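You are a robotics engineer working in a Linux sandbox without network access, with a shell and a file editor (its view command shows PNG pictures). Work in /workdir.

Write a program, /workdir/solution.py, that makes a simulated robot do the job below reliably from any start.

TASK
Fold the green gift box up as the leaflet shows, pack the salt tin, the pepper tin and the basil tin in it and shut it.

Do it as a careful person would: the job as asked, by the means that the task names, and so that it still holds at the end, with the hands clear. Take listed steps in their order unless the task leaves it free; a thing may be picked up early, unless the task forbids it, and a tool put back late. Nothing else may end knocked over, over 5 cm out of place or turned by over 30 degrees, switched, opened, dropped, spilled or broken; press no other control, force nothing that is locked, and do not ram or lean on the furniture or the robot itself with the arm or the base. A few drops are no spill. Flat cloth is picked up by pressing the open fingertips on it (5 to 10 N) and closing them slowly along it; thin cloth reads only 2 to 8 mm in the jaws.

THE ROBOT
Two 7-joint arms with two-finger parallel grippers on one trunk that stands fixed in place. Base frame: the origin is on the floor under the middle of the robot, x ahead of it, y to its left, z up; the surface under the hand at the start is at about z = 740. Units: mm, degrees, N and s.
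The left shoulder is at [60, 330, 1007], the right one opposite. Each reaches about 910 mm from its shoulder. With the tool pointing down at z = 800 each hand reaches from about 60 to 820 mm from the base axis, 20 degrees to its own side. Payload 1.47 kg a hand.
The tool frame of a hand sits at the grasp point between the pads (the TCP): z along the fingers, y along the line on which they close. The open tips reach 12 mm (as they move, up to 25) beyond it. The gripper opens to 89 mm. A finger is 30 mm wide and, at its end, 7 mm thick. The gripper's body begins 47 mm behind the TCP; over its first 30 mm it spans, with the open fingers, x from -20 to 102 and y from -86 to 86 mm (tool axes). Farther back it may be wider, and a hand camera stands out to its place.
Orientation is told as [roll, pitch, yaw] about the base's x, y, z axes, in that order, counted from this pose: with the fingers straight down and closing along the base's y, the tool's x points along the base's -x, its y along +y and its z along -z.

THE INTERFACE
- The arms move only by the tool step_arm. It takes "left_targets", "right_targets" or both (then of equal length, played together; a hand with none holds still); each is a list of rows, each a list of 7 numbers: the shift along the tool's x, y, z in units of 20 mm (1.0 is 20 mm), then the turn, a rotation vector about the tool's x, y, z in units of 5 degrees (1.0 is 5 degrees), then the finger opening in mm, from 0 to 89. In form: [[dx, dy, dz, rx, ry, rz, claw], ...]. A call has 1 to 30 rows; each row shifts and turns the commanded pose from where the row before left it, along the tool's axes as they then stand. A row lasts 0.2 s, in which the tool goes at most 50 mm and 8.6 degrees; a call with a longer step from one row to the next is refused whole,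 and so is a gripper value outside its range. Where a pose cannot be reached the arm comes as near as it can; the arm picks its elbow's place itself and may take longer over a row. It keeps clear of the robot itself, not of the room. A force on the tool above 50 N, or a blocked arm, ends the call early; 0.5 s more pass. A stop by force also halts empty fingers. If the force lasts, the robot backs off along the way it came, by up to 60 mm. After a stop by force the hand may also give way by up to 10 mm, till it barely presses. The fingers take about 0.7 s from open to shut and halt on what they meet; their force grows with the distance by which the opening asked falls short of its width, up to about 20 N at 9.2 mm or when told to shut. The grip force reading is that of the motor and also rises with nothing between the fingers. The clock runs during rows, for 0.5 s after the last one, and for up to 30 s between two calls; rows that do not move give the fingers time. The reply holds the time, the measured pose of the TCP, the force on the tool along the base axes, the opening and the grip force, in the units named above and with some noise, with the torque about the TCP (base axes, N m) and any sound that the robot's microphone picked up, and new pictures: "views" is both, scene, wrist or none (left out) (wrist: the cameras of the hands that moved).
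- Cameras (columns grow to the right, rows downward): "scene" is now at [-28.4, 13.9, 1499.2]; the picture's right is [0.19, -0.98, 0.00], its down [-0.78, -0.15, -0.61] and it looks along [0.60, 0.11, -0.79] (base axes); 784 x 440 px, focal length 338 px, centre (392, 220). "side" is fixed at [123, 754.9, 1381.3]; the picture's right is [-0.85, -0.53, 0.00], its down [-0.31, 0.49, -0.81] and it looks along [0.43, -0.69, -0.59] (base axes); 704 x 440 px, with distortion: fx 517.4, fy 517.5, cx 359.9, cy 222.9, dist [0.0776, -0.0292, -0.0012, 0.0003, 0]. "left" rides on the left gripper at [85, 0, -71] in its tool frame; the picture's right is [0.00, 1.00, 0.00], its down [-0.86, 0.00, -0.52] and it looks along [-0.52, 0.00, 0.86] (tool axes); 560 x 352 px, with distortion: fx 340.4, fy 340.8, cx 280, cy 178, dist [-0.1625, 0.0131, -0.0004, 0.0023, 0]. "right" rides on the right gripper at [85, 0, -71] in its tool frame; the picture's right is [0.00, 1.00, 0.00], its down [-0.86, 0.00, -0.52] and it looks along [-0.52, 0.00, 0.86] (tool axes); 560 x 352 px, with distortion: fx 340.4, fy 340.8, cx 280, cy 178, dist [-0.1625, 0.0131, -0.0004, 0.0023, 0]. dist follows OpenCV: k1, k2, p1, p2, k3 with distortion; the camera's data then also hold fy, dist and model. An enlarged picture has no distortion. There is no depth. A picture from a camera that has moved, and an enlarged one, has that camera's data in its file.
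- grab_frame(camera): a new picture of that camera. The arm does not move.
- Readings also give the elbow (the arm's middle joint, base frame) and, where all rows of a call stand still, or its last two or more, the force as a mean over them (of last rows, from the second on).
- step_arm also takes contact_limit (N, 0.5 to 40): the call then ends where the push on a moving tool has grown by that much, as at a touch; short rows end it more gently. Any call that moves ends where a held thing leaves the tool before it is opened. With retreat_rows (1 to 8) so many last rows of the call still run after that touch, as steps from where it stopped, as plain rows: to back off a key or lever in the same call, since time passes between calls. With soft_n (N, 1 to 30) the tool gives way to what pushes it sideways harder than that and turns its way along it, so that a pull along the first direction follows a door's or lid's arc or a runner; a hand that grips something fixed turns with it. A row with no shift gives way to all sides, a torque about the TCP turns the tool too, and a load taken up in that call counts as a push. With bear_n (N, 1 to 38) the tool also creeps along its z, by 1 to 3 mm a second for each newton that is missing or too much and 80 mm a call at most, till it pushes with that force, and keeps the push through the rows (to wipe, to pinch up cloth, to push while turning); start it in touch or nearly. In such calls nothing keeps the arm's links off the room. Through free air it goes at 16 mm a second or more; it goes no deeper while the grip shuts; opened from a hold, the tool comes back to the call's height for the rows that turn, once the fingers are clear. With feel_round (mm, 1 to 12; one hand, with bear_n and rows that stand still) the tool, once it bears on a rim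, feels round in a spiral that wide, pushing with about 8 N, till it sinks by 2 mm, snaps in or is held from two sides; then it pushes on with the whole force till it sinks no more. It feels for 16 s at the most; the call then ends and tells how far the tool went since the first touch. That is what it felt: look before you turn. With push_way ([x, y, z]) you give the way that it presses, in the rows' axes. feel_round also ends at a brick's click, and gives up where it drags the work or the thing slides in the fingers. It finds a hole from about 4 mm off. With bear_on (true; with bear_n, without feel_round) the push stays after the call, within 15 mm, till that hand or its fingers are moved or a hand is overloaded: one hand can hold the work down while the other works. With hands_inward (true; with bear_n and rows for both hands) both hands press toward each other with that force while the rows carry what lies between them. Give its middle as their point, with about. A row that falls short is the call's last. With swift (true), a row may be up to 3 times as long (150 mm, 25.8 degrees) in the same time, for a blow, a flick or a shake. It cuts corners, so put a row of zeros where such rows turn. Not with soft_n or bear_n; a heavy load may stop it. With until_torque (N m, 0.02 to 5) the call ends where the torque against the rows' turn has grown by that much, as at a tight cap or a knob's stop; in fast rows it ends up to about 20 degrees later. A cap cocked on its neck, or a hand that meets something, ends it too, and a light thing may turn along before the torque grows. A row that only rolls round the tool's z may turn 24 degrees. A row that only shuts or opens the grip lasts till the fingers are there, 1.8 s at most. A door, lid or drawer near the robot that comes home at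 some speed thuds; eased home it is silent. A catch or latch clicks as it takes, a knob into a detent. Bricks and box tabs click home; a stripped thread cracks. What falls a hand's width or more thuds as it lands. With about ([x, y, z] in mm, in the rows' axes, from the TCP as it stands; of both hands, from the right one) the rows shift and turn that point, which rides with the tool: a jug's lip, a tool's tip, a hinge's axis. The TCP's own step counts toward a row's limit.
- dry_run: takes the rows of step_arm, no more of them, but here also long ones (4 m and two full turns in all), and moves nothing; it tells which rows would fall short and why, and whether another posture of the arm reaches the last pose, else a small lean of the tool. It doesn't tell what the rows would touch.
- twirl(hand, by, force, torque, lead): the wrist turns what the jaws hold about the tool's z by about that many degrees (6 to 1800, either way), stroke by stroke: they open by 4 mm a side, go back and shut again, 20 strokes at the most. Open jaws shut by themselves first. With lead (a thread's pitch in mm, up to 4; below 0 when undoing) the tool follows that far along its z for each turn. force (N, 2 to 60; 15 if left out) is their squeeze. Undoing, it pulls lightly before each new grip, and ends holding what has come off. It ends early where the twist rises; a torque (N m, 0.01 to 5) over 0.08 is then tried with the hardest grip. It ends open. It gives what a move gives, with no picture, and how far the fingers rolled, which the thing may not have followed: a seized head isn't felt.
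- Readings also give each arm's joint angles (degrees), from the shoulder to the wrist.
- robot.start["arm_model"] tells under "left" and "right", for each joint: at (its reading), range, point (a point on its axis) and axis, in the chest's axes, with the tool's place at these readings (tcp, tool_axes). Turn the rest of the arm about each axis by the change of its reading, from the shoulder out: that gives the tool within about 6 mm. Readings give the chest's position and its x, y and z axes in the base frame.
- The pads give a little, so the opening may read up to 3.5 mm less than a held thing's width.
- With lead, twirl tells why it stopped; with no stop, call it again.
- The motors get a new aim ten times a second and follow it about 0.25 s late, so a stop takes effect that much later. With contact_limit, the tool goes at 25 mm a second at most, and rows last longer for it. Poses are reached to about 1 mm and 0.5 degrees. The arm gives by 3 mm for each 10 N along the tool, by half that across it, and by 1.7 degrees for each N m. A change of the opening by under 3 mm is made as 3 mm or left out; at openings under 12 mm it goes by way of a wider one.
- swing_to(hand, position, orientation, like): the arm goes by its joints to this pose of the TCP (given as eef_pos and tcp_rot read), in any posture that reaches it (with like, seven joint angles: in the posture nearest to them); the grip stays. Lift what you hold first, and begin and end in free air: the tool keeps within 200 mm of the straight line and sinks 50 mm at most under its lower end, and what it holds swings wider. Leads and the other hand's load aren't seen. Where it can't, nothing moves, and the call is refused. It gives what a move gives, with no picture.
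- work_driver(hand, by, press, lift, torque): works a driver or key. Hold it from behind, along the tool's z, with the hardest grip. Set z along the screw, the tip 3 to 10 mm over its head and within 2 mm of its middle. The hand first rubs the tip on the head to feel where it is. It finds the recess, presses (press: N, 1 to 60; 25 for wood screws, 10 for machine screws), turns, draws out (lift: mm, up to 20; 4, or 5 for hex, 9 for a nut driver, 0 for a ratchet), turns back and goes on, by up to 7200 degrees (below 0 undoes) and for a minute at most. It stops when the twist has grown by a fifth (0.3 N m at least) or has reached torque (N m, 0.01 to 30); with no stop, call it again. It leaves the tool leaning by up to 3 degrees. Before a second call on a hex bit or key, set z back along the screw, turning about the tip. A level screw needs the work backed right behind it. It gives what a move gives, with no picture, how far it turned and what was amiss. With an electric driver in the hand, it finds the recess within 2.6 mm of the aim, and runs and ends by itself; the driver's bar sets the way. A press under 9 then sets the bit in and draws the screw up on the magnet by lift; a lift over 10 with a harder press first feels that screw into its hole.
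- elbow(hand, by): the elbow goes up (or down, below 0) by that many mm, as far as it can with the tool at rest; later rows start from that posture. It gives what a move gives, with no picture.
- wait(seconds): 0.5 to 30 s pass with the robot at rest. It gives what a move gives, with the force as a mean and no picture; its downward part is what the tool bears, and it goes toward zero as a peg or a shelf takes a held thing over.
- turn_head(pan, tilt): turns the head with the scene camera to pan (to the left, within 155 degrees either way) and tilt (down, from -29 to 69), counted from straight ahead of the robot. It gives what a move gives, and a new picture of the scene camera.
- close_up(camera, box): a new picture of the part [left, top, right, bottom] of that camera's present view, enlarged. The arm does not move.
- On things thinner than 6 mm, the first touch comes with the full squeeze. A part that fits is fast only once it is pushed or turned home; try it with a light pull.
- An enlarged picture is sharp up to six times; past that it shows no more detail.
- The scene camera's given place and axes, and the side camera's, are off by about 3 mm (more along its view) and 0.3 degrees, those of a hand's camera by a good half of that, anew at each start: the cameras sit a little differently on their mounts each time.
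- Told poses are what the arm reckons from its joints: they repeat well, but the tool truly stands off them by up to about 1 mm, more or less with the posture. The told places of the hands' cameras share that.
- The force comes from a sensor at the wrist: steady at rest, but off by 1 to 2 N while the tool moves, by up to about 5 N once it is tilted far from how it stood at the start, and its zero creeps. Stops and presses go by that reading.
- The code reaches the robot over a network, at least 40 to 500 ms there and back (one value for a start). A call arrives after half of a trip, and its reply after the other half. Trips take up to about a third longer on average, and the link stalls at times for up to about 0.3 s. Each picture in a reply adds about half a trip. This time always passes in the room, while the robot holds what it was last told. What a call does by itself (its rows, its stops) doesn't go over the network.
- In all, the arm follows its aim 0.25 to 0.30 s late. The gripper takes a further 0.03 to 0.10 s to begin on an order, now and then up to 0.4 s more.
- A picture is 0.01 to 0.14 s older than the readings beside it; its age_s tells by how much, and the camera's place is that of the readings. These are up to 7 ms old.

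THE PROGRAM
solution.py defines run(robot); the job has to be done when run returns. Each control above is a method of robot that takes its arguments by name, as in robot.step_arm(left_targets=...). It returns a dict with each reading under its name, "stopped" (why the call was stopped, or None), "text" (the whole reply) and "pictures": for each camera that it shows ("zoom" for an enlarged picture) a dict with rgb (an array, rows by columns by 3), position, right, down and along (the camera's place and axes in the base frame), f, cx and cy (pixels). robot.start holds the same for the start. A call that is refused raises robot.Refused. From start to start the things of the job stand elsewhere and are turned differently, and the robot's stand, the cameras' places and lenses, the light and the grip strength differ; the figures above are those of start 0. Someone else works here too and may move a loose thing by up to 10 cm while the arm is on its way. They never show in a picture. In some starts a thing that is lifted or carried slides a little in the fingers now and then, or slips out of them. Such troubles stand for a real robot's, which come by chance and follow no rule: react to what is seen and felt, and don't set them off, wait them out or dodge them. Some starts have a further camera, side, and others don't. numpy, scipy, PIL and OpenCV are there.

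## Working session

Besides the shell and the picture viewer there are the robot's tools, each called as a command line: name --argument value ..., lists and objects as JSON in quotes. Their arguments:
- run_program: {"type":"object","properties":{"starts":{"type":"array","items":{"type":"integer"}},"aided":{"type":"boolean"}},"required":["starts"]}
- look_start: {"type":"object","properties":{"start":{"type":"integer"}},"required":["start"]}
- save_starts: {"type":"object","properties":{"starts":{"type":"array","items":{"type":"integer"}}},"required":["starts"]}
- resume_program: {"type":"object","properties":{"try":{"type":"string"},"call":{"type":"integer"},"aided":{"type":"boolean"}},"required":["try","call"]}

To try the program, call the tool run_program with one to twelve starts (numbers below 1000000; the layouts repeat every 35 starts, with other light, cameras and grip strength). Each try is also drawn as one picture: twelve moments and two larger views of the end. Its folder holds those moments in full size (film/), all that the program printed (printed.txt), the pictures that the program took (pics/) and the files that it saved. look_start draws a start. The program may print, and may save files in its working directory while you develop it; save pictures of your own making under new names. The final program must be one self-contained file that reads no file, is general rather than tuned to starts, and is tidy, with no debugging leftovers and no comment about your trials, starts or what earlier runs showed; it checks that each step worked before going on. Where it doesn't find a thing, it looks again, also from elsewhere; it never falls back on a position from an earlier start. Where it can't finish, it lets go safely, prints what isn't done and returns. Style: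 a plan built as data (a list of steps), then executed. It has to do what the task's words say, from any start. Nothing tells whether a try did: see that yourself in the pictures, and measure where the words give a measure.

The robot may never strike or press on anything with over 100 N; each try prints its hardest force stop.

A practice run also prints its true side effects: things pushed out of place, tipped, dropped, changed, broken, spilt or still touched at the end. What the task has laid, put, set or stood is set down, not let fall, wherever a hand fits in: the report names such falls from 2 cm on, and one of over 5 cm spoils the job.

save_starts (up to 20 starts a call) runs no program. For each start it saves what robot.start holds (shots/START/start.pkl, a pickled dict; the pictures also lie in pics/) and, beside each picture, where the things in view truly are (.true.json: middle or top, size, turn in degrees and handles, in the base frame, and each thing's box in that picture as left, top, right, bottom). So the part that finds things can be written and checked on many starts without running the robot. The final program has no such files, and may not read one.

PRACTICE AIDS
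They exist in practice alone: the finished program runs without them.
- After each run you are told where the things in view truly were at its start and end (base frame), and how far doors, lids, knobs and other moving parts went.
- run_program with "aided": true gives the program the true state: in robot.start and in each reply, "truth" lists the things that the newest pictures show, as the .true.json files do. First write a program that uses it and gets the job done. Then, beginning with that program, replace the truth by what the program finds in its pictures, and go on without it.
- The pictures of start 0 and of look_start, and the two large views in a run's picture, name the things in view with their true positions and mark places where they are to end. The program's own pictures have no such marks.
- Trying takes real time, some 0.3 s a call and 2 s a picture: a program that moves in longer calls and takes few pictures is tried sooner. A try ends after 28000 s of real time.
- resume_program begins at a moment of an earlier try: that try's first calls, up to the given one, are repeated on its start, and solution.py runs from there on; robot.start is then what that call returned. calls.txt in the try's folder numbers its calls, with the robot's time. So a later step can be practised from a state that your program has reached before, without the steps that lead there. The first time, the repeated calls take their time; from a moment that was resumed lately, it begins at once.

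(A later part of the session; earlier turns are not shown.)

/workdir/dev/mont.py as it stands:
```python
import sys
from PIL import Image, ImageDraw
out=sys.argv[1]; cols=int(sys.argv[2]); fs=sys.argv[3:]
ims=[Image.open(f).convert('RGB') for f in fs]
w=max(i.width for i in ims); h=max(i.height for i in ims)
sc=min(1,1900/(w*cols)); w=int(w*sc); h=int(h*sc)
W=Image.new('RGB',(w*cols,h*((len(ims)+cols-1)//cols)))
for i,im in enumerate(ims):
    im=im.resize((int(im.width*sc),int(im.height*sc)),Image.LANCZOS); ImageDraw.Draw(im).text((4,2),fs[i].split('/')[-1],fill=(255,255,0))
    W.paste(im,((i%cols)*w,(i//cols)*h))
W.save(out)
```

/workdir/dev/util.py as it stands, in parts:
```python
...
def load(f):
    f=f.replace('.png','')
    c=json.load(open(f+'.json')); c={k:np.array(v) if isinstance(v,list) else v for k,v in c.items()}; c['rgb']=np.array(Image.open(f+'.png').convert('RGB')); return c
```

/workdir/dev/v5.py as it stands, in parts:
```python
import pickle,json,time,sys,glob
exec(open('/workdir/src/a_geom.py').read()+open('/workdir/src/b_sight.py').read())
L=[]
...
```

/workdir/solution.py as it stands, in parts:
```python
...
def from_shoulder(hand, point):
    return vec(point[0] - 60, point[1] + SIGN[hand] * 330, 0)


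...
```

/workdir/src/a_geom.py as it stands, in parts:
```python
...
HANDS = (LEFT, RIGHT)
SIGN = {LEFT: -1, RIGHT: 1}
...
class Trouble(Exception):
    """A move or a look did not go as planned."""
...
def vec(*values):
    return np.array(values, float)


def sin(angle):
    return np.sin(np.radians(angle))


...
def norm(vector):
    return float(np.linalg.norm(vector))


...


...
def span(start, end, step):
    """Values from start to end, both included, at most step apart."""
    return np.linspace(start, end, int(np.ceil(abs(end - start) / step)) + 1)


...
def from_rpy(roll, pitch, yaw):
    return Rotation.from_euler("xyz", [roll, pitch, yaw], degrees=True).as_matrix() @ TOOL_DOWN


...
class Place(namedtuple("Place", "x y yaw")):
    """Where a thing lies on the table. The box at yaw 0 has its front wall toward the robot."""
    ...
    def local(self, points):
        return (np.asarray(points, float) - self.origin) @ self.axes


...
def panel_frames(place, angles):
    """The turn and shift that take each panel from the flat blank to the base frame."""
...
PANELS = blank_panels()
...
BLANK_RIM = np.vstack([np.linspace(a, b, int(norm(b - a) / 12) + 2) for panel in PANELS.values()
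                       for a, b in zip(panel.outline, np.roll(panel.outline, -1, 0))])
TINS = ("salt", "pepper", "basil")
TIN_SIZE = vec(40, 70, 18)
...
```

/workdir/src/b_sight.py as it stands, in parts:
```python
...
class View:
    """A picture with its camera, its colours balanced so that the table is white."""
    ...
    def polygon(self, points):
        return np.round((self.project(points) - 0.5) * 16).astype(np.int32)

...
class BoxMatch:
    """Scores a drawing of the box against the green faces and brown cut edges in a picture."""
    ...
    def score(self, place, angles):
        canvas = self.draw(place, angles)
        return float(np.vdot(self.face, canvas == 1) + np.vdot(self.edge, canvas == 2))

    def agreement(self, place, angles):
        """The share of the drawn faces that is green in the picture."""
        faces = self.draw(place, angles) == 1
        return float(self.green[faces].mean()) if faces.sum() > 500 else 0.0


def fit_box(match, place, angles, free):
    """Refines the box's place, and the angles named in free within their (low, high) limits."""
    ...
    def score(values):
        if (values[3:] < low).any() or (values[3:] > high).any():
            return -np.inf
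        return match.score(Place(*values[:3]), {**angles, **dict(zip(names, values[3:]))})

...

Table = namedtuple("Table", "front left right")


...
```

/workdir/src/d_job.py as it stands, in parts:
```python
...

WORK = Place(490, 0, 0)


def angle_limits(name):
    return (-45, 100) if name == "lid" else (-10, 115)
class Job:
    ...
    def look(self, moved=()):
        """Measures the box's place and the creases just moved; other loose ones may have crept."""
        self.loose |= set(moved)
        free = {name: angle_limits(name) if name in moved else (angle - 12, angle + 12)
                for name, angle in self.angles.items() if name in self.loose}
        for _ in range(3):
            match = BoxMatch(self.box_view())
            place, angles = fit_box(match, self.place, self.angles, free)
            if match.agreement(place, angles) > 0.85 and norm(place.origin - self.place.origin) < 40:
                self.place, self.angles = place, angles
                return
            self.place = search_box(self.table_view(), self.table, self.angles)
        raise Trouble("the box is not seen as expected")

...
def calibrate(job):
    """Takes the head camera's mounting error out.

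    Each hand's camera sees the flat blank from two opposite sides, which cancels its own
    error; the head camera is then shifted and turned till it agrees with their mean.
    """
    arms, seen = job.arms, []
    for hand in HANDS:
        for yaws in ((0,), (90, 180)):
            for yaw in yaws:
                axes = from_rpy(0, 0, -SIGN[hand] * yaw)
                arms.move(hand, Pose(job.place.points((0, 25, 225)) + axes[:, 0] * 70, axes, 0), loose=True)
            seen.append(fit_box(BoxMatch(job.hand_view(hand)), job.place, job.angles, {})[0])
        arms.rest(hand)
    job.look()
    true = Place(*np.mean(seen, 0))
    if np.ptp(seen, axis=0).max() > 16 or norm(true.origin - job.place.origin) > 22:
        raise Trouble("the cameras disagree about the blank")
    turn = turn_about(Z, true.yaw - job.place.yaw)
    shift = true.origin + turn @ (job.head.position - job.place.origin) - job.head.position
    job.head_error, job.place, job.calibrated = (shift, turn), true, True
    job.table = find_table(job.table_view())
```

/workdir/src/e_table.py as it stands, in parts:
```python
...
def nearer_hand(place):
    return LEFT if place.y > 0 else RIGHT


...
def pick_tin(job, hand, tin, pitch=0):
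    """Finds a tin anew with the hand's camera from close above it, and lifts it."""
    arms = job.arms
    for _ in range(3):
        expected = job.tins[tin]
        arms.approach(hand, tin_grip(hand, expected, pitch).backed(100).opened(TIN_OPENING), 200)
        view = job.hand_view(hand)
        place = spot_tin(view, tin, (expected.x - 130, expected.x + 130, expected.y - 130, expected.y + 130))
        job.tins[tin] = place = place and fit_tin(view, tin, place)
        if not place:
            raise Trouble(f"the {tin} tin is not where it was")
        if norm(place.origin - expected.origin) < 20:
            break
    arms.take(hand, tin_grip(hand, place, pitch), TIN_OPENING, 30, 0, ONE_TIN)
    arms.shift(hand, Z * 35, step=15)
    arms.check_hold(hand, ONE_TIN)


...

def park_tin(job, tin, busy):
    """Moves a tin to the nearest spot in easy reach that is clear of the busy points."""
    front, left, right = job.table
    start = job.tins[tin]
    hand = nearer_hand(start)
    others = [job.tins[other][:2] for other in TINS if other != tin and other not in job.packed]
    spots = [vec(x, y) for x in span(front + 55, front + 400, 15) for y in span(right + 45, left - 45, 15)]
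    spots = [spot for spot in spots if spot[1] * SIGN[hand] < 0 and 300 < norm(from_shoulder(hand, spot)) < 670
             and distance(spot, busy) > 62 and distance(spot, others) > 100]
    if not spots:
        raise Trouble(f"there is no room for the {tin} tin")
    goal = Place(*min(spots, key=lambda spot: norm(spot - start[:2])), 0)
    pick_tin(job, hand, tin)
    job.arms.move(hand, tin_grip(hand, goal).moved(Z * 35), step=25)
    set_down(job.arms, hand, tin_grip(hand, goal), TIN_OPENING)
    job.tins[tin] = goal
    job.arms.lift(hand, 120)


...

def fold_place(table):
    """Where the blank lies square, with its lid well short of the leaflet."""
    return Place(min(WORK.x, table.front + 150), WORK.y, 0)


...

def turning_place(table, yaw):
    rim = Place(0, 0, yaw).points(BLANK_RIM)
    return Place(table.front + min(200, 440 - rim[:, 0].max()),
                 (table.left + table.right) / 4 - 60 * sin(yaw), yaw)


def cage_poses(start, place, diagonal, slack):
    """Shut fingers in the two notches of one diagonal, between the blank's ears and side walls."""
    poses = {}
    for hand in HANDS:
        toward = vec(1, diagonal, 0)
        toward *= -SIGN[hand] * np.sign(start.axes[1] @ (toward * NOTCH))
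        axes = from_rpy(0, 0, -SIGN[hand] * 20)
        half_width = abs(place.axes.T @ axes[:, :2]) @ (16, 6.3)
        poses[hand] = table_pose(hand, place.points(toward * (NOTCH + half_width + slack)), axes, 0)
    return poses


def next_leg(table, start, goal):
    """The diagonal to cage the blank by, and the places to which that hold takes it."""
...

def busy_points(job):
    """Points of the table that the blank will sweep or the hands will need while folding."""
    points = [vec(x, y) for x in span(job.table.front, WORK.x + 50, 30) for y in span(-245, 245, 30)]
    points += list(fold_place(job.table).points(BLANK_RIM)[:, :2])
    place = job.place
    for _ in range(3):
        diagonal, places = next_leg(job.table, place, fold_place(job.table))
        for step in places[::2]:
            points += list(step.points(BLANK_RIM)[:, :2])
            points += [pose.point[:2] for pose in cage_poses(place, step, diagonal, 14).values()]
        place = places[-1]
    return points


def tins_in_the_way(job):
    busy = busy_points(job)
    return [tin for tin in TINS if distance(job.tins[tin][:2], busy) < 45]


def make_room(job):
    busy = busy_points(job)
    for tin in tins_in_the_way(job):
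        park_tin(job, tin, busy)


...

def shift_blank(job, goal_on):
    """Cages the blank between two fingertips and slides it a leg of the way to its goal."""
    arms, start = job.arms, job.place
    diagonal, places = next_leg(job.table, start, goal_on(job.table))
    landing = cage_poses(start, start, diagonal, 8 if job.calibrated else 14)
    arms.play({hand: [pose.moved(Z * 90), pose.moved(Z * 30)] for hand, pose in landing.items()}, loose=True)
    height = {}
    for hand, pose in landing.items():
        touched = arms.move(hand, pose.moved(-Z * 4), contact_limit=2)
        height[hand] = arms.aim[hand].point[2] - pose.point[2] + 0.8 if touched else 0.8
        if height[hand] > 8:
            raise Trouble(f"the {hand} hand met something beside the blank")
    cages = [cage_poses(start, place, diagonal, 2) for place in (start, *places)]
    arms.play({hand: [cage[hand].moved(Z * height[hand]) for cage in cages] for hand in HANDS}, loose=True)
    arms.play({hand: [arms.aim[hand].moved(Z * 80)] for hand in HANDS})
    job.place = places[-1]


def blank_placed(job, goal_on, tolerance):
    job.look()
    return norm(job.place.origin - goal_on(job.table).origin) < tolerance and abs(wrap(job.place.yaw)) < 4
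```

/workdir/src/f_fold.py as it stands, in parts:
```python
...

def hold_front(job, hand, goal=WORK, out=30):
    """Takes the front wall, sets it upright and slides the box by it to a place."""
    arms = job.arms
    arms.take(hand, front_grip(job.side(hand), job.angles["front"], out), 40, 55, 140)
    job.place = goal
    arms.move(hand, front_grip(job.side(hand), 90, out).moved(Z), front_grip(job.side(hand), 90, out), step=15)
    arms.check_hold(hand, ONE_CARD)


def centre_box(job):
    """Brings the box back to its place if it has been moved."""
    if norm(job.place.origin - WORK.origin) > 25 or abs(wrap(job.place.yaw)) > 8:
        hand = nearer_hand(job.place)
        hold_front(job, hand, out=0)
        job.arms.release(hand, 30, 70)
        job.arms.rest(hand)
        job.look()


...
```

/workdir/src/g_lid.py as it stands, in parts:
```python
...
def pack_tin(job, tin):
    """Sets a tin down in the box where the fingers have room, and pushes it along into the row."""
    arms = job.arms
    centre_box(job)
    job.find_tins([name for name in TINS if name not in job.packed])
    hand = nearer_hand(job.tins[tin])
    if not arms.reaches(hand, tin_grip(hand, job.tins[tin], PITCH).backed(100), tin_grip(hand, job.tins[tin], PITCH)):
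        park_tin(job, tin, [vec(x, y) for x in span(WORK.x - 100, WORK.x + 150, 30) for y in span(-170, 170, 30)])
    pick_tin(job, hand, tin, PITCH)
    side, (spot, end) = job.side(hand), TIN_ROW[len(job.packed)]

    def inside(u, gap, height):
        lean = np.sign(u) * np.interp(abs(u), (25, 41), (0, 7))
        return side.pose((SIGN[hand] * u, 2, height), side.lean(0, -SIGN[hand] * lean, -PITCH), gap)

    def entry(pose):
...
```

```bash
    Step("turn the blank square", shift_blank, lambda job, goal: blank_placed(job, goal, 25), (fold_place,)),
    Step("check the head camera against the hands'", calibrate, lambda job: job.calibrated),
    Step("pull the blank to the edge", shift_blank, lambda job, goal: blank_placed(job, goal, 10), (edge_place,)),
    Step("fold the front wall up", fold_front, stands({"front": (76, 105)})),
    Step("fold the back wall up", fold_back, stands({"back": (72, 100), "lid": (-45, 45)})),
    Step("fold the left ears in", fold_ears, ears_stand, (LEFT,)),
    Step("fold the right ears in", fold_ears, ears_stand, (RIGHT,)),
    Step("fold the right side up", crease_side, side_creased, (RIGHT,)),
    Step("fold the left side up and latch it", latch_first_side, side_latched, (LEFT,)),
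    Step("open the lid wide", bend_lid_back, stands({"lid": (-30, -8)}), (RIGHT,)),
    Step("latch the right side", latch_second_side, side_latched, (RIGHT,)),
    Step("fold the lid's right wing", fold_wing, stands({"right wing": (85, 110)}), (RIGHT,)),
    Step("fold the lid's left wing", fold_wing, stands({"left wing": (85, 110)}), (LEFT,)),
    Step("fold the tuck flap", fold_tuck, stands({"tuck": (50, 95), "lid": (-45, 0)}), (RIGHT,)),
    *[Step(f"pack the {tin} tin", pack_tin, tin_packed, (tin,)) for tin in TINS],
    Step("shut the lid", shut_lid, stands({"lid": (86, 100)}), (LEFT,)),
]


def let_go(arms):
    """Sets down or lets go of whatever is held, and draws the hands back along their fingers."""
    for hand in HANDS:
        arms.aim[hand] = aim = arms.measured(hand, arms.aim[hand].gap)
        holding = arms.gap(hand) > aim.gap + ONE_CARD[0]
        if holding and arms.gap(hand) > ONE_TIN[0]:
            arms.shift(hand, Z * (TABLE_Z + 20 - aim.point[2]), contact_limit=3, loose=True)
        if holding:
            arms.grip(hand, min(arms.gap(hand) + 14, 89))
    for hand in HANDS:
        if arms.aim[hand].point[2] < TABLE_Z + 260:
            arms.move(hand, arms.aim[hand].backed(80), step=15, loose=True)


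def carry_out(job, step):
    """Does a step, and again from what is then seen, till its check holds."""
    for _ in range(TRIES):
        try:
            try:
                step.action(job, *step.arguments)
            except Trouble as trouble:
                print(f"Trouble in '{step.name}': {trouble}")
                let_go(job.arms)
            job.arms.rest(*HANDS)
            if step.check(job, *step.arguments):
                return True
        except Trouble as trouble:
            print(f"Could not check '{step.name}': {trouble}")
    return False


def run(robot):
    job = Job(robot)
    for number, step in enumerate(PLAN):
        if not carry_out(job, step):
            print("Not done: " + "; ".join(left.name for left in PLAN[number:]))
            return
    print("The box is folded, packed and shut.")
EOF
python3 - <<'EOF'
p='/workdir/src/a_geom.py'; s=open(p).read()
s=s.replace('''def wrap(angle''','''def distance(point, points):
    """How far a point is from the nearest of some points."""
    return float(np.linalg.norm(np.reshape(points, (-1, len(point))) - point, axis=1).min(initial=np.inf))


def wrap(angle''',1)
open(p,'w').write(s)
EOF
cat > dev/hook.py <<'EOF'


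# ================================================================ DEV HOOK (never in the final program)
import pickle, time, traceback
FIRST, LAST = globals().get("FIRST", 0), globals().get("LAST", 99)
TRUE_NAMES = {"front": "front wall", "back": "back wall", "lid": "lid", "tuck": "tuck flap"}
for _s in HANDS:
    TRUE_NAMES.update({f"{_s} front ear": f"{_s} front ear", f"{_s} back ear": f"{_s} back ear", f"{_s} outer": f"{_s} outer wall",
                       f"{_s} top": f"{_s} wall top", f"{_s} inner": f"{_s} inner wall", f"{_s} wing": f"{_s} lid wing"})
SHORT = {n: "".join(w[0] for w in n.split()) if " " in n else n[:2] for n in TRUE_NAMES}
LOG = open("trace.txt", "w")
TRUTH, FRESH, COUNT = {}, set(), [0]
def log(*a): print(*a, file=LOG, flush=True)
def note(rep):
    if rep.get("truth"):
        FRESH.clear()
    for t in rep.get("truth") or []:
        n = t["name"].replace("green gift box ", "").replace("green gift box", "box"); TRUTH[n] = t; FRESH.add(n)
def true_place():
    t = TRUTH.get("box"); return t and Place(*t["centre"][:2], wrap(t["yaw"] + 90))
def true_angles(): return {n: TRUTH[k]["now"] for n, k in TRUE_NAMES.items() if k in TRUTH and "now" in TRUTH[k]}
def r1(v): return np.round(np.array(v, float), 1).tolist()
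_call = Arms.call
def call(self, control, **k):
    COUNT[0] += 1
    try: rep = _call(self, control, **k)
    except Trouble as e:
        log(f"  [{COUNT[0]}] {control} REFUSED {e}"); raise
    note(rep)
    st = [f.name for f in traceback.extract_stack()[:-1] if f.name not in ("call", "play", "move", "run", "carry_out", "<module>", "shift")][-3:]
    hs = [h for h in HANDS if f"{h}_targets" in k or k.get("hand") == h]
    ex = [l[:150] for l in rep["text"].split("\n") if "short" in l or "heard" in l]
    if control in ("step_arm", "swing_to", "wait"):
        ta = true_angles()
        log(f"  [{COUNT[0]}] t={rep.get('time_s')} {'/'.join(st)} " + " ".join(
            f"{h[0].upper()} p={np.round(rep[h+'_eef_pos']).astype(int).tolist()} F={np.round(rep[h+'_wrist_force']).astype(int).tolist()} g={rep[h+'_finger_gap']}" for h in (hs or HANDS)),
            (rep["stopped"] or "")[:60], *ex, "|", " ".join(f"{SHORT[n]}={a:.0f}" for n, a in ta.items() if abs(a) > 1.5 and TRUE_NAMES[n] in FRESH),
            ("@%d,%d,%d" % true_place()) if "box" in FRESH else "")
    else: log(f"  [{COUNT[0]}] {control}", *ex)
    return rep
Arms.call = call
_look = Job.look
LOOKS = []
def look(self, moved=()):
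    t0 = time.process_time(); before = (tuple(self.place), dict(self.angles), set(self.loose))
    try: _look(self, moved)
    finally:
        tp, ta = true_place(), true_angles()
        LOOKS.append(dict(call=COUNT[0], before=before, moved=list(moved), place=tuple(self.place), angles=dict(self.angles), tp=tp and tuple(tp), ta=ta,
                          err=self.head_error, fresh=set(FRESH)))
        pickle.dump(LOOKS, open("looks.pkl", "wb"))
        log(f"LOOK [{COUNT[0]}] {r1(self.place)} err={tp and r1([self.place.x-tp.x, self.place.y-tp.y, wrap(self.place.yaw-tp.yaw)])}",
            " ".join(f"{SHORT[n]}={self.angles[n]:.0f}/{ta.get(n, np.nan):.0f}{'' if TRUE_NAMES[n] in FRESH else '?'}" for n in TRUE_NAMES if n in self.loose), f"{time.process_time()-t0:.1f}s")
Job.look = look
_fit_tin = fit_tin
def fit_tin(view, tin, near, floor=0.0):
    p = _fit_tin(view, tin, near, floor); t = TRUTH.get(tin + " tin")
    log(f"TIN {tin} {p and r1(p)} err={p and t and r1([p.x-t['centre'][0], p.y-t['centre'][1], wrap(p.yaw-t['yaw'],180)])}")
    return p
def run(robot):
    note(robot.start); job = Job(robot)
    if FIRST:
        state = pickle.loads(STATE); job.__dict__.update(state)
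        job.table, job.place = Table(*job.table), Place(*job.place); job.tins = {k: v and Place(*v) for k, v in job.tins.items()}
        job.head = View(job.arms.call("grab_frame", camera="scene")["pictures"]["scene"])
        COUNT[0] += OFFSET
    states = {}
    for number, step in enumerate(PLAN):
        if not FIRST <= number <= LAST: continue
        st = {k: v for k, v in job.__dict__.items() if k not in ("arms", "head")}
        st.update(table=job.table and tuple(job.table), place=job.place and tuple(job.place), tins={k: v and tuple(v) for k, v in job.tins.items()})
        states[number] = (COUNT[0], pickle.dumps(st)); pickle.dump(states, open("states.pkl", "wb"))
        log(f"STEP {number} {step.name} (call {COUNT[0]}) table={job.table and r1(job.table)}")
        if not carry_out(job, step):
            print("Not done:", number, step.name); log("FAILED"); return
    log("END", COUNT[0]); print("ok", COUNT[0])
EOF
cat > dev/build.py <<'EOF'
"""build.py            final program
build.py dev [LAST]                dev hook, from the start
build.py dev LAST RUN FIRST        dev hook, resumed at step FIRST of RUN (prints the call to resume from)"""
import sys, glob, pickle
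s = "".join(open(f).read() for f in sorted(glob.glob("/workdir/src/*.py")))
a = sys.argv[1:]
if a:
    if len(a) > 1: s += f"\nLAST = {a[1]}\n"
    if len(a) > 2:
        d = glob.glob(f"/workdir/runs/{a[2]}*")[0]
        call, st = pickle.load(open(d + "/states.pkl", "rb"))[int(a[3])]
        s += f"FIRST, OFFSET, STATE = {a[3]}, {call}, {st!r}\n"; print("resume", d.split("/")[-1], call)
    s += open("/workdir/dev/hook.py").read()
open("/workdir/solution.py", "w").write(s); compile(s, "solution.py", "exec")
EOF
python3 dev/build.py && cat > dev/r1.py <<'EOF'
import pickle,time
exec(open('/workdir/solution.py').read().split('# =====')[0])
class J: pass
for i,(t,b,tins) in enumerate(pickle.load(open('dev/layouts.pkl','rb'))):
    j=J(); j.table=Table(*t); j.place=Place(*b); j.tins={k:Place(*v) for k,v in tins.items()}; j.packed=[]
    p=j.place; o=[]
    for _ in range(4):
        d,pl=next_leg(j.table,p,fold_place(j.table))
        cs=[cage_poses(p,q,d,2) for q in (p,*pl)]
        o.append((int(pl[-1].yaw),int(min(c[h].point[0] for c in cs for h in HANDS)-t[0]),int(max(norm(from_shoulder(h,c[h].point)) for c in cs for h in HANDS)),int(max(q.points(BLANK_RIM)[:,0].max() for q in pl)-t[0])))
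        p=pl[-1]
        if abs(p.yaw)<1: break
    busy=busy_points(j); mv=tins_in_the_way(j); g=[]
    for tin in mv:
        front,left,right=j.table; start=j.tins[tin]; hand=nearer_hand(start)
        others=[j.tins[x][:2] for x in TINS if x!=tin]
        spots=[vec(x,y) for x in span(front+55,front+400,15) for y in span(right+45,left-45,15)]
        busy=np.array(busy)
        spots=[s for s in spots if s[1]*SIGN[hand]<0 and 300<norm(from_shoulder(hand,s))<670 and distance(s,busy)>62 and distance(s,others)>100]
        if spots: j.tins[tin]=Place(*min(spots,key=lambda s:norm(s-start[:2])),0)
        g.append((tin[:2],len(spots),[int(x) for x in j.tins[tin][:2]]))
    print(i,int(b[2]),o,g)
EOF
python3 dev/r1.py
```

```text
0 130 [(86, 42, 749, 433), (0, 25, 709, 440)] [('pe', 2, [565, -305])]
1 -7 [(0, 25, 612, 417)] [('ba', 5, [715, -198])]
2 -83 [(0, 56, 703, 464)] [('sa', 11, [617, 253]), ('pe', 114, [467, -323])]
3 -103 [(0, 32, 743, 440)] [('sa', 34, [588, 292])]
4 57 [(0, 74, 603, 442)] [('pe', 9, [621, -255]), ('ba', 0, [444, -220])]
5 -11 [(0, 75, 480, 464)] [('sa', 114, [381, 309]), ('pe', 41, [366, -329])]
6 27 [(0, 35, 536, 440)] []
7 -16 [(0, 30, 536, 401)] []
8 44 [(0, 75, 549, 442)] [('sa', 104, [530, 309]), ('pe', 65, [545, -312])]
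9 -3 [(0, 32, 552, 424)] [('sa', 36, [603, 242])]
10 144 [(86, 42, 768, 424), (0, 26, 696, 440)] [('sa', 30, [579, 301])]
11 37 [(0, 75, 515, 442)] [('sa', 83, [383, 354]), ('pe', 38, [608, -256]), ('ba', 0, [457, -289])]
12 53 [(0, 73, 627, 441)] [('sa', 0, [457, 231])]
13 4 [(0, 74, 575, 470)] [('pe', 54, [546, -307]), ('ba', 45, [441, -307])]
14 -9 [(0, 25, 597, 451)] []
15 -125 [(-86, 42, 754, 424), (0, 16, 718, 440)] [('sa', 24, [589, 286]), ('ba', 74, [694, -307])]
16 -69 [(0, 27, 721, 445)] [('sa', 6, [638, 259])]
17 -16 [(0, 75, 557, 483)] [('pe', 27, [629, -200]), ('ba', 0, [359, -103])]
18 11 [(0, 75, 532, 428)] [('sa', 30, [615, 230])]
19 97 [(0, 39, 687, 453)] [('sa', 58, [525, 309])]
```

```bash
cd /workdir && python3 - <<'EOF'
import re
def sub(p,a,b,n=1):
    s=open(p).read(); assert a in s,(p,a); open(p,'w').write(s.replace(a,b) if n==0 else s.replace(a,b,n))
sub('src/a_geom.py','''def distance(point, points):
    """How far a point is from the nearest of some points."""
    return float(np.linalg.norm(np.reshape(points, (-1, len(point))) - point, axis=1).min(initial=np.inf))


''','')
sub('src/a_geom.py','''def wrap(angle''','''def apart(place, other):
    return norm(place.origin - other.origin)


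def wrap(angle''')
sub('src/b_sight.py','''Table = namedtuple("Table", "front left right")
''','''class Table(namedtuple("Table", "front left right")):
    """The table's edges, and the places on it where the box is worked on."""

    @property
    def work(self):
        return Place(490, (self.left + self.right) / 4, 0)

    @property
    def flat(self):
        """Where the flat lid stays well short of the leaflet."""
        return self.work._replace(x=min(self.work.x, self.front + 150))

    @property
    def edge(self):
        """Where the front wall juts out, so that a finger gets under it."""
        return self.work._replace(x=self.front + 81)
''')
sub('src/d_job.py','''WORK = Place(490, 0, 0)


''','')
s=open('src/e_table.py').read()
a=s.index('def fold_place'); b=s.index('def turning_place')
s=s[:a]+s[b:]
s=s.replace('''    return Place(table.front + min(200, 440 - rim[:, 0].max()),
                 (table.left + table.right) / 4 - 60 * sin(yaw), yaw)''','''    return Place(min(570, table.front + 200, table.front + 440 - rim[:, 0].max()), table.work.y - 60 * sin(yaw), yaw)''')
s=s.replace('from_rpy(0, 0, -SIGN[hand] * 20)','from_rpy(0, 0, -SIGN[hand] * 65)')
a=s.index('def busy_points'); b=s.index('def make_room')
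s=s[:a]+'''def busy_points(job):
    """Points of the table that the blank will sweep or the hands will need while folding."""
    table, place = job.table, job.place
    points = [table.work.points([(u, v, 0) for u in span(-232, 232, 25) for v in span(-230, 55, 25)]),
              table.flat.points(BLANK_RIM)]
    for _ in range(3):
        diagonal, places = next_leg(table, place, table.flat)
        for step in (place, *places[::2]):
            points += [step.points(BLANK_RIM), step.points([(153 * u, 73 * u * diagonal, 0) for u in (-1, 1)])]
        place = places[-1]
    return np.vstack(points)


def tins_in_the_way(job):
    busy = busy_points(job)
    return [tin for tin in TINS if clearance(job.tins[tin], busy) < 6]


'''+s[b:]
a=s.index('def park_tin'); b=s.index('    pick_tin(job, hand, tin)\n')
s=s[:a]+'''def clearance(tin, points):
    outside = np.maximum(abs(tin.local(points)[:, :2]) - TIN_SIZE[:2] / 2, 0)
    return np.linalg.norm(outside, axis=1).min()


def free_spot(job, hand, tin, busy):
    """The nearest spot in easy reach that is clear of the busy points and of the other tins."""
    front, left, right = job.table
    others = [job.tins[other] for other in TINS if other != tin and other not in job.packed]
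    spots = [Place(x, y, 0) for x in span(front + 55, front + 410, 15) for y in span(right + 40, left - 40, 10)]
    for margin in (28, 14):
        for spot in sorted(spots, key=lambda spot: apart(spot, job.tins[tin])):
            if (nearer_hand(spot) == hand and 270 < norm(from_shoulder(hand, spot)) < 690
                    and all(apart(spot, other) > 95 for other in others) and clearance(spot, busy) > margin):
                return spot
    raise Trouble(f"there is no room for the {tin} tin")


def park_tin(job, tin, busy):
    hand = nearer_hand(job.tins[tin])
    goal = free_spot(job, hand, tin, busy)
'''+s[b:]
s=s.replace('def shift_blank(job, goal_on)','def shift_blank(job, goal)').replace('goal_on(job.table))','getattr(job.table, goal))')
s=s[:s.index('def blank_placed')]+'''def blank_placed(job, goal):
    job.look()
    return apart(job.place, getattr(job.table, goal)) < (10 if job.calibrated else 25) and abs(wrap(job.place.yaw)) < 4
'''
s=s.replace('norm(place.origin - expected.origin)','apart(place, expected)')
open('src/e_table.py','w').write(s)
sub('src/d_job.py','norm(place.origin - self.place.origin)','apart(place, self.place)')
sub('src/d_job.py','norm(true.origin - job.place.origin)','apart(true, job.place)')
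sub('src/f_fold.py','def hold_front(job, hand, goal=WORK, out=30)','def hold_front(job, hand, goal=None, out=30)')
sub('src/f_fold.py','    job.place = goal\n','    job.place = goal or job.table.work\n')
sub('src/f_fold.py','norm(job.place.origin - WORK.origin)','apart(job.place, job.table.work)')
sub('src/f_fold.py','fold_place(job.table)','job.table.flat')
sub('src/g_lid.py','[vec(x, y) for x in span(WORK.x - 100, WORK.x + 150, 30) for y in span(-170, 170, 30)]','job.place.points([(u, v, 0) for u in span(-190, 190, 25) for v in span(-250, 300, 25)])')
sub('src/h_plan.py','lambda job, goal: blank_placed(job, goal, 25), (fold_place,)','blank_placed, ("flat",)')
sub('src/h_plan.py','lambda job, goal: blank_placed(job, goal, 10), (edge_place,)','blank_placed, ("edge",)')
EOF
python3 dev/build.py && cat > dev/r1.py <<'EOF'
import pickle,time
exec(open('/workdir/solution.py').read().split('# =====')[0])
class J: pass
for i,(t,b,tins) in enumerate(pickle.load(open('dev/layouts.pkl','rb'))):
    j=J(); j.table=Table(*t); j.place=Place(*b); j.tins={k:Place(*v) for k,v in tins.items()}; j.packed=[]
    p=j.place; o=[]; t0=time.time()
    for _ in range(4):
        d,pl=next_leg(j.table,p,j.table.flat)
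        cs=[cage_poses(p,q,d,2) for q in (p,*pl)]
        o.append((int(pl[-1].yaw),int(min(c[h].point[0] for c in cs for h in HANDS)-t[0]),int(max(norm(from_shoulder(h,c[h].point)) for c in cs for h in HANDS)),int(max(q.points(BLANK_RIM)[:,0].max() for q in pl)-t[0])))
        p=pl[-1]
        if abs(p.yaw)<1: break
    busy=busy_points(j); mv=tins_in_the_way(j); g=[]
    for tin in mv:
        try: j.tins[tin]=free_spot(j,nearer_hand(j.tins[tin]),tin,busy); g.append((tin[:2],[int(x) for x in j.tins[tin][:2]],int(clearance(j.tins[tin],busy))))
        except Trouble: g.append((tin,'NONE'))
    print(i,int(b[2]),o,g,round(time.time()-t0,1))
EOF
python3 dev/r1.py
```

```text
0 130 [(86, 25, 725, 431), (0, 30, 686, 440)] [] 0.0
1 -7 [(0, 30, 605, 415)] [] 0.0
2 -83 [(0, 62, 698, 464)] [('pe', [465, -332], 29)] 0.1
3 -103 [(0, 23, 736, 440)] [('sa', [571, 272], 30)] 0.0
4 57 [(0, 79, 600, 442)] [('pe', [573, -250], 34), ('ba', [440, -240], 36)] 0.0
5 -11 [(0, 80, 472, 464)] [('sa', [380, 284], 37), ('pe', [336, -314], 33)] 0.0
6 27 [(0, 40, 538, 440)] [] 0.0
7 -16 [(0, 35, 528, 401)] [] 0.0
8 44 [(0, 80, 550, 442)] [('pe', [542, -302], 33)] 0.0
9 -3 [(0, 37, 547, 419)] [] 0.0
10 144 [(86, 26, 745, 405), (0, 31, 673, 440)] [] 0.0
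11 37 [(0, 80, 519, 442)] [('pe', [367, -256], 28)] 0.1
12 53 [(0, 78, 625, 441)] [('sa', [470, 264], 33)] 0.0
13 4 [(0, 79, 569, 470)] [('pe', [543, -282], 32)] 0.1
14 -9 [(0, 30, 591, 450)] [('sa', [445, 341], 37)] 0.0
15 -125 [(-86, 16, 723, 395), (0, 21, 687, 440)] [('ba', [675, -297], 30)] 0.1
16 -69 [(0, 32, 715, 443)] [('sa', [546, 244], 29)] 0.1
17 -16 [(0, 80, 549, 482)] [('ba', [358, -230], 30)] 0.1
18 11 [(0, 80, 544, 428)] [('sa', [449, 230], 30)] 0.0
19 97 [(0, 41, 681, 453)] [] 0.0
```

```bash
cd /workdir && python3 dev/build.py dev 6 && cat > dev/tr.sh <<'EOF'
#!/bin/bash
# tr.sh RUN [pattern] : summary of a run's trace
for d in /workdir/runs/$1*; do echo "== $(basename $d)"; grep -E "${2:-^[A-Z]|REFUSED|short|heard}" $d/trace.txt | cut -c1-${3:-200}; done
EOF
chmod +x dev/tr.sh
```

```text
(no output)
```

run_program --starts '[2]' --aided true

```text
start 2: the program ran to its end; ended at 28 s after 36 calls; force stops 0; side effects: none; picture: runs/060_start2/film.png
truly, at the start (base frame, mm): green gift box middle [588.0, 30.0, 741.0], turned -173.0 degrees; salt tin middle [536.0, 240.0, 749.0], turned -74.0 degrees; green gift box inside top [589.0, 26.0, 743.0], turned -173.0 degrees; pepper tin middle [542.0, -304.0, 749.0], turned 0.0 degrees; basil tin middle [553.0, -385.0, 749.0], turned 28.0 degrees; green gift box right lid wing middle [509.0, -151.0, 741.0], turned to 0.0 degrees (shut 90.0, open 0.0); green gift box right front ear middle [470.0, 100.0, 741.0], turned to -0.0 degrees (shut 90.0, open 0.0); green gift box right back ear middle [490.0, -67.0, 741.0], turned to 0.0 degrees (shut 90.0, open 0.0); green gift box right outer wall middle [469.0, 15.0, 741.0], turned to -0.0 degrees (shut 90.0, open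 0.0); green gift box right wall top middle [434.0, 11.0, 741.0], turned to 0.0 degrees (shut 90.0, open 0.0); green gift box front wall middle [578.0, 114.0, 741.0], turned to 0.0 degrees (shut 90.0, open 0.0); green gift box right inner wall middle [400.0, 7.0, 741.0], turned to 0.0 degrees (shut 90.0, open 0.0); green gift box lid middle [609.0, -139.0, 741.0], turned to -0.0 degrees (shut 90.0, open 0.0); green gift box tuck flap middle [619.0, -218.0, 741.0], turned to -0.0 degrees (shut 90.0, open 0.0); green gift box back wall middle [599.0, -55.0, 741.0], turned to -0.0 degrees (shut 90.0, open 0.0); green gift box left front ear middle [686.0, 126.0, 741.0], turned to -0.0 degrees (shut 90.0, open 0.0)
truly, at the end (base frame, mm): green gift box middle [588.0, 30.0, 741.0], turned -173.0 degrees; salt tin middle [536.0, 240.0, 749.0], turned -74.0 degrees; green gift box inside top [589.0, 26.0, 743.0], turned -173.0 degrees; pepper tin middle [542.0, -304.0, 749.0], turned 0.0 degrees; basil tin middle [553.0, -385.0, 749.0], turned 28.0 degrees; green gift box right lid wing middle [509.0, -151.0, 741.0], turned to 0.0 degrees (shut 90.0, open 0.0); green gift box tuck flap middle [619.0, -218.0, 741.0], turned to -0.0 degrees (shut 90.0, open 0.0); green gift box right front ear middle [470.0, 100.0, 741.0], turned to -0.0 degrees (shut 90.0, open 0.0); green gift box lid middle [609.0, -139.0, 741.0], turned to -0.0 degrees (shut 90.0, open 0.0); green gift box front wall middle [578.0, 114.0, 741.0], turned to 0.0 degrees (shut 90.0, open 0.0); green gift box right back ear middle [490.0, -67.0, 741.0], turned to 0.0 degrees (shut 90.0, open 0.0); green gift box back wall middle [599.0, -55.0, 741.0], turned to -0.0 degrees (shut 90.0, open 0.0); green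 gift box left front ear middle [686.0, 126.0, 741.0], turned to -0.0 degrees (shut 90.0, open 0.0); green gift box right outer wall middle [469.0, 15.0, 741.0], turned to -0.0 degrees (shut 90.0, open 0.0); green gift box right wall top middle [434.0, 11.0, 741.0], turned to 0.0 degrees (shut 90.0, open 0.0); green gift box right inner wall middle [400.0, 7.0, 741.0], turned to 0.0 degrees (shut 90.0, open 0.0)
truly, parts that move: green gift box right lid wing turns from 90 (shut) to 0 (open) degrees: 0 at the start, 0 to 0 on the way, 0 at the end; green gift box right front ear turns from 90 (shut) to 0 (open) degrees: -0 at the start, -0 to -0 on the way, -0 at the end; green gift box right back ear turns from 90 (shut) to 0 (open) degrees: 0 at the start, 0 to 0 on the way, 0 at the end; green gift box right outer wall turns from 90 (shut) to 0 (open) degrees: -0 at the start, -0 to -0 on the way, -0 at the end; green gift box right wall top turns from 90 (shut) to 0 (open) degrees: 0 at the start, 0 to 0 on the way, 0 at the end; green gift box front wall turns from 90 (shut) to 0 (open) degrees: 0 at the start, 0 to 0 on the way, 0 at the end; green gift box right inner wall turns from 90 (shut) to 0 (open) degrees: 0 at the start, 0 to 0 on the way, 0 at the end; green gift box lid turns from 90 (shut) to 0 (open) degrees: -0 at the start, -0 to -0 on the way, -0 at the end
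Trouble in 'find the blank and the tins': the box is not seen as expected
Trouble in 'find the blank and the tins': the box is not seen as expected
Trouble in 'find the blank and the tins': the box is not seen as expected
Trouble in 'find the blank and the tins': the box is not seen as expected
Not done: 0 find the blank and the tins
```

```bash
cd /workdir && ls runs/060_start2/pics | head; head -12 runs/060_start2/trace.txt | cut -c1-200; python3 dev/mont.py /tmp/m.png 2 $(ls runs/060_start2/pics/*.png | head -4)
```

```text
000_left.json
000_left.png
000_right.json
000_right.png
000_scene.json
000_scene.png
000_side.json
000_side.png
006_scene.json
006_scene.png
STEP 0 find the blank and the tins (call 0) table=None
  [1] t=2.1 _run_code/survey/rest L p=[440, 340, 1020] F=[0, 0, 0] g=88.7  |  @588,30,-83
  [2] t=3.8 _run_code/survey/rest L p=[440, 340, 1019] F=[0, 0, 0] g=88.7  |  @588,30,-83
  [3] t=6.0 _run_code/survey/rest R p=[440, -341, 1020] F=[0, 0, 0] g=88.7  |  @588,30,-83
  [4] t=7.0 _run_code/survey/rest R p=[440, -340, 1020] F=[0, 0, 0] g=88.7  |  @588,30,-83
  [5] turn_head
  [6] close_up
  [7] close_up
  [8] close_up
  [9] close_up
  [10] close_up
  [11] close_up
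```

View /tmp/m.png

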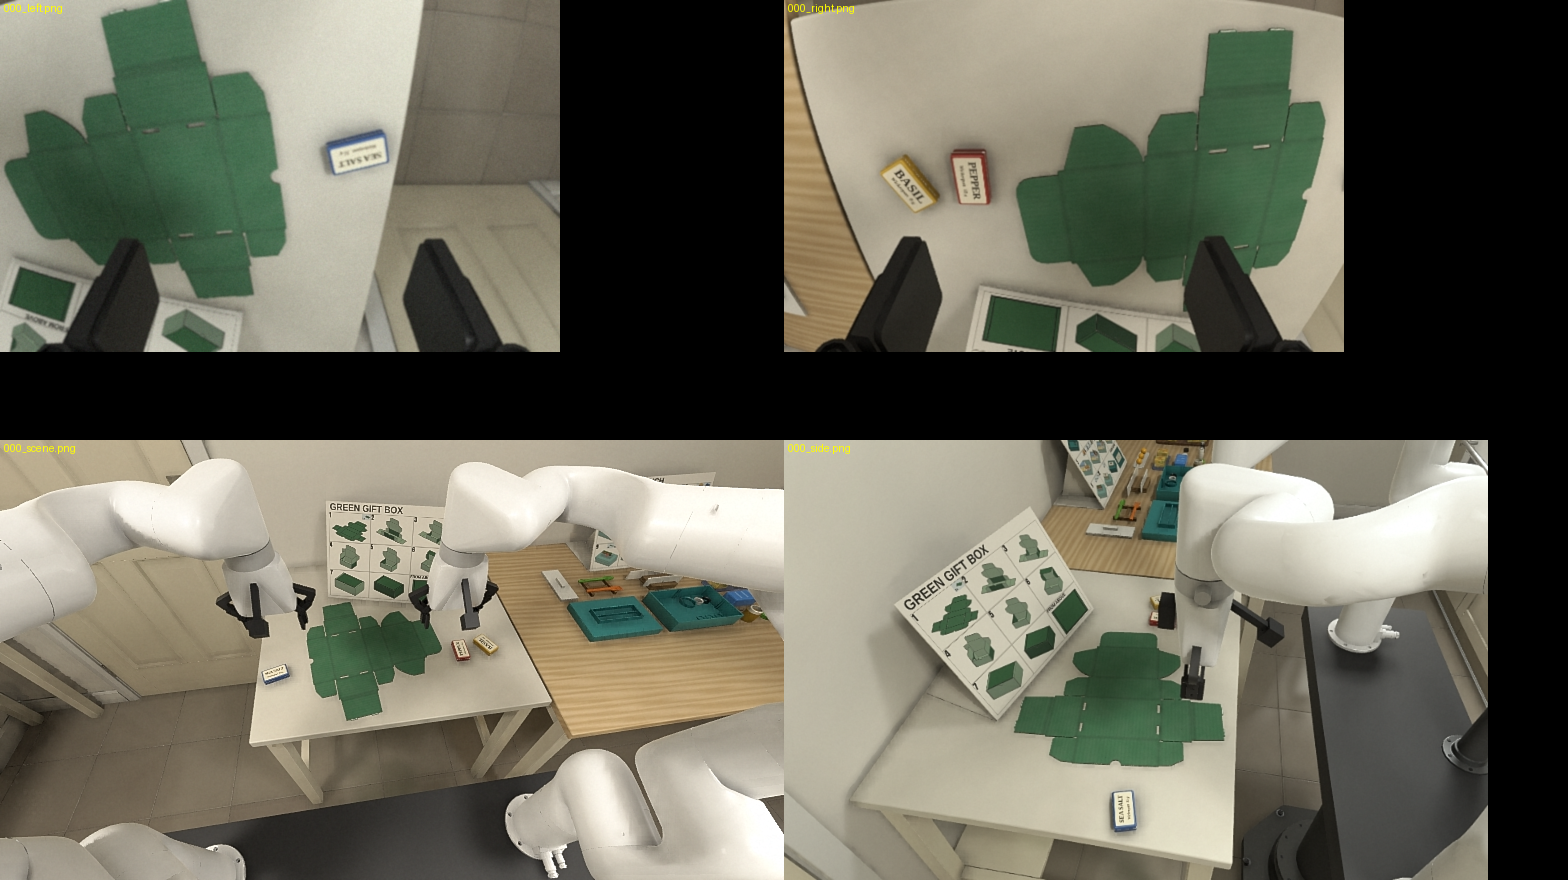

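```bash
cd /workdir && python3 dev/mont.py /tmp/m.png 2 $(ls runs/060_start2/pics/*.png | sed -n 5,8p); cat runs/060_start2/pics/007_zoom.json; head -14 runs/060_start2/calls.txt; sed -n 13,15p runs/060_start2/trace.txt
```

```text
{"position": [-28.8, -0.1, 1497.0], "right": [-0.0004, -1.0, 0.0], "down": [-0.8081, 0.0004, -0.5891], "along": [0.5891, -0.0003, -0.8081], "f": 536.2, "cx": 393.7, "cy": 191.4, "age_s": 0.036}1 2.1 s step_arm
2 3.8 s swing_to
3 6.0 s step_arm
4 7.0 s swing_to
5 8.3 s turn_head
6 8.6 s close_up
7 9.2 s close_up
8 9.8 s close_up
9 10.3 s close_up
10 10.9 s close_up
11 11.4 s close_up
12 12.0 s close_up
13 13.5 s turn_head
14 13.8 s close_up
  [12] close_up
LOOK [12] [590.0, 30.0, -84.0] err=[2.0, 0.0, -1.0]  1.6s
  [13] turn_head
```

View /tmp/m.png

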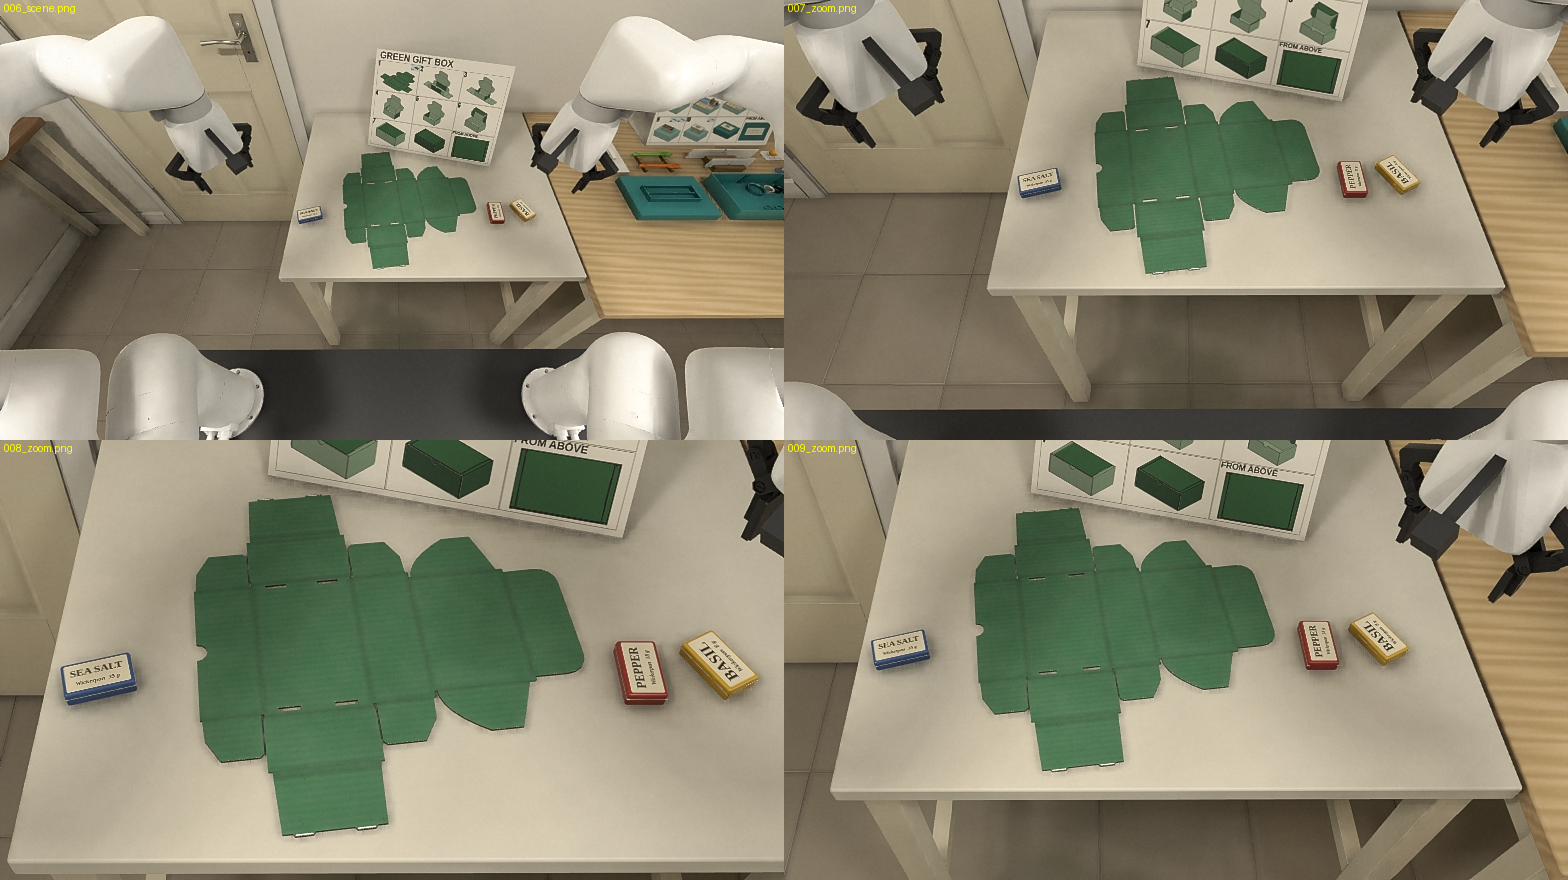

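```bash
cd /workdir && cat > dev/ov.py <<'EOF'
import glob,json,pickle,time,sys
exec("".join(open(f).read() for f in sorted(glob.glob('/workdir/src/*.py'))))
from PIL import Image
def load(f):
    f=f.replace('.png',''); c=json.load(open(f+'.json')); c['rgb']=np.array(Image.open(f+'.png').convert('RGB')); return c
def overlay(pic,match,place,angles,col=(255,0,255)):
    im=pic['rgb'].copy() if isinstance(pic,dict) else pic
    for name,(turn,shift) in panel_frames(place,angles).items():
        cv2.polylines(im,[match.view.polygon(PANELS[name].outline@turn.T+shift)],True,col,1,cv2.LINE_AA,shift=4)
    return im
EOF
cat > /tmp/t.py <<'EOF'
exec(open('/workdir/dev/ov.py').read())
pic=load('/workdir/runs/060_start2/pics/008_zoom.png'); m=BoxMatch(View(pic)); A=dict.fromkeys(PANELS,0.)
p,a=fit_box(m,Place(590,30,-84),A,{}); print(p,m.agreement(p,a),m.score(p,a),m.score(Place(588,30,-83),a))
Image.fromarray(np.hstack([overlay(pic,m,p,a),np.dstack([m.green*255]*3).astype(np.uint8)])).save('/tmp/m.png')
print(m.view.rgb[200,330],m.view.rgb[300,600],pic['rgb'][200,330],pic['rgb'][300,600])
EOF
python3 /tmp/t.py
```

```text
Place(x=np.float64(588.5), y=np.float64(29.4), yaw=np.float64(-82.75)) 0.7867472767829895 43666.01953125 43531.9375
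[0.40416002 0.6360564  0.50966024] [0.99148315 0.98747385 0.9838574 ] [ 75 114  79] [188 177 154]
```

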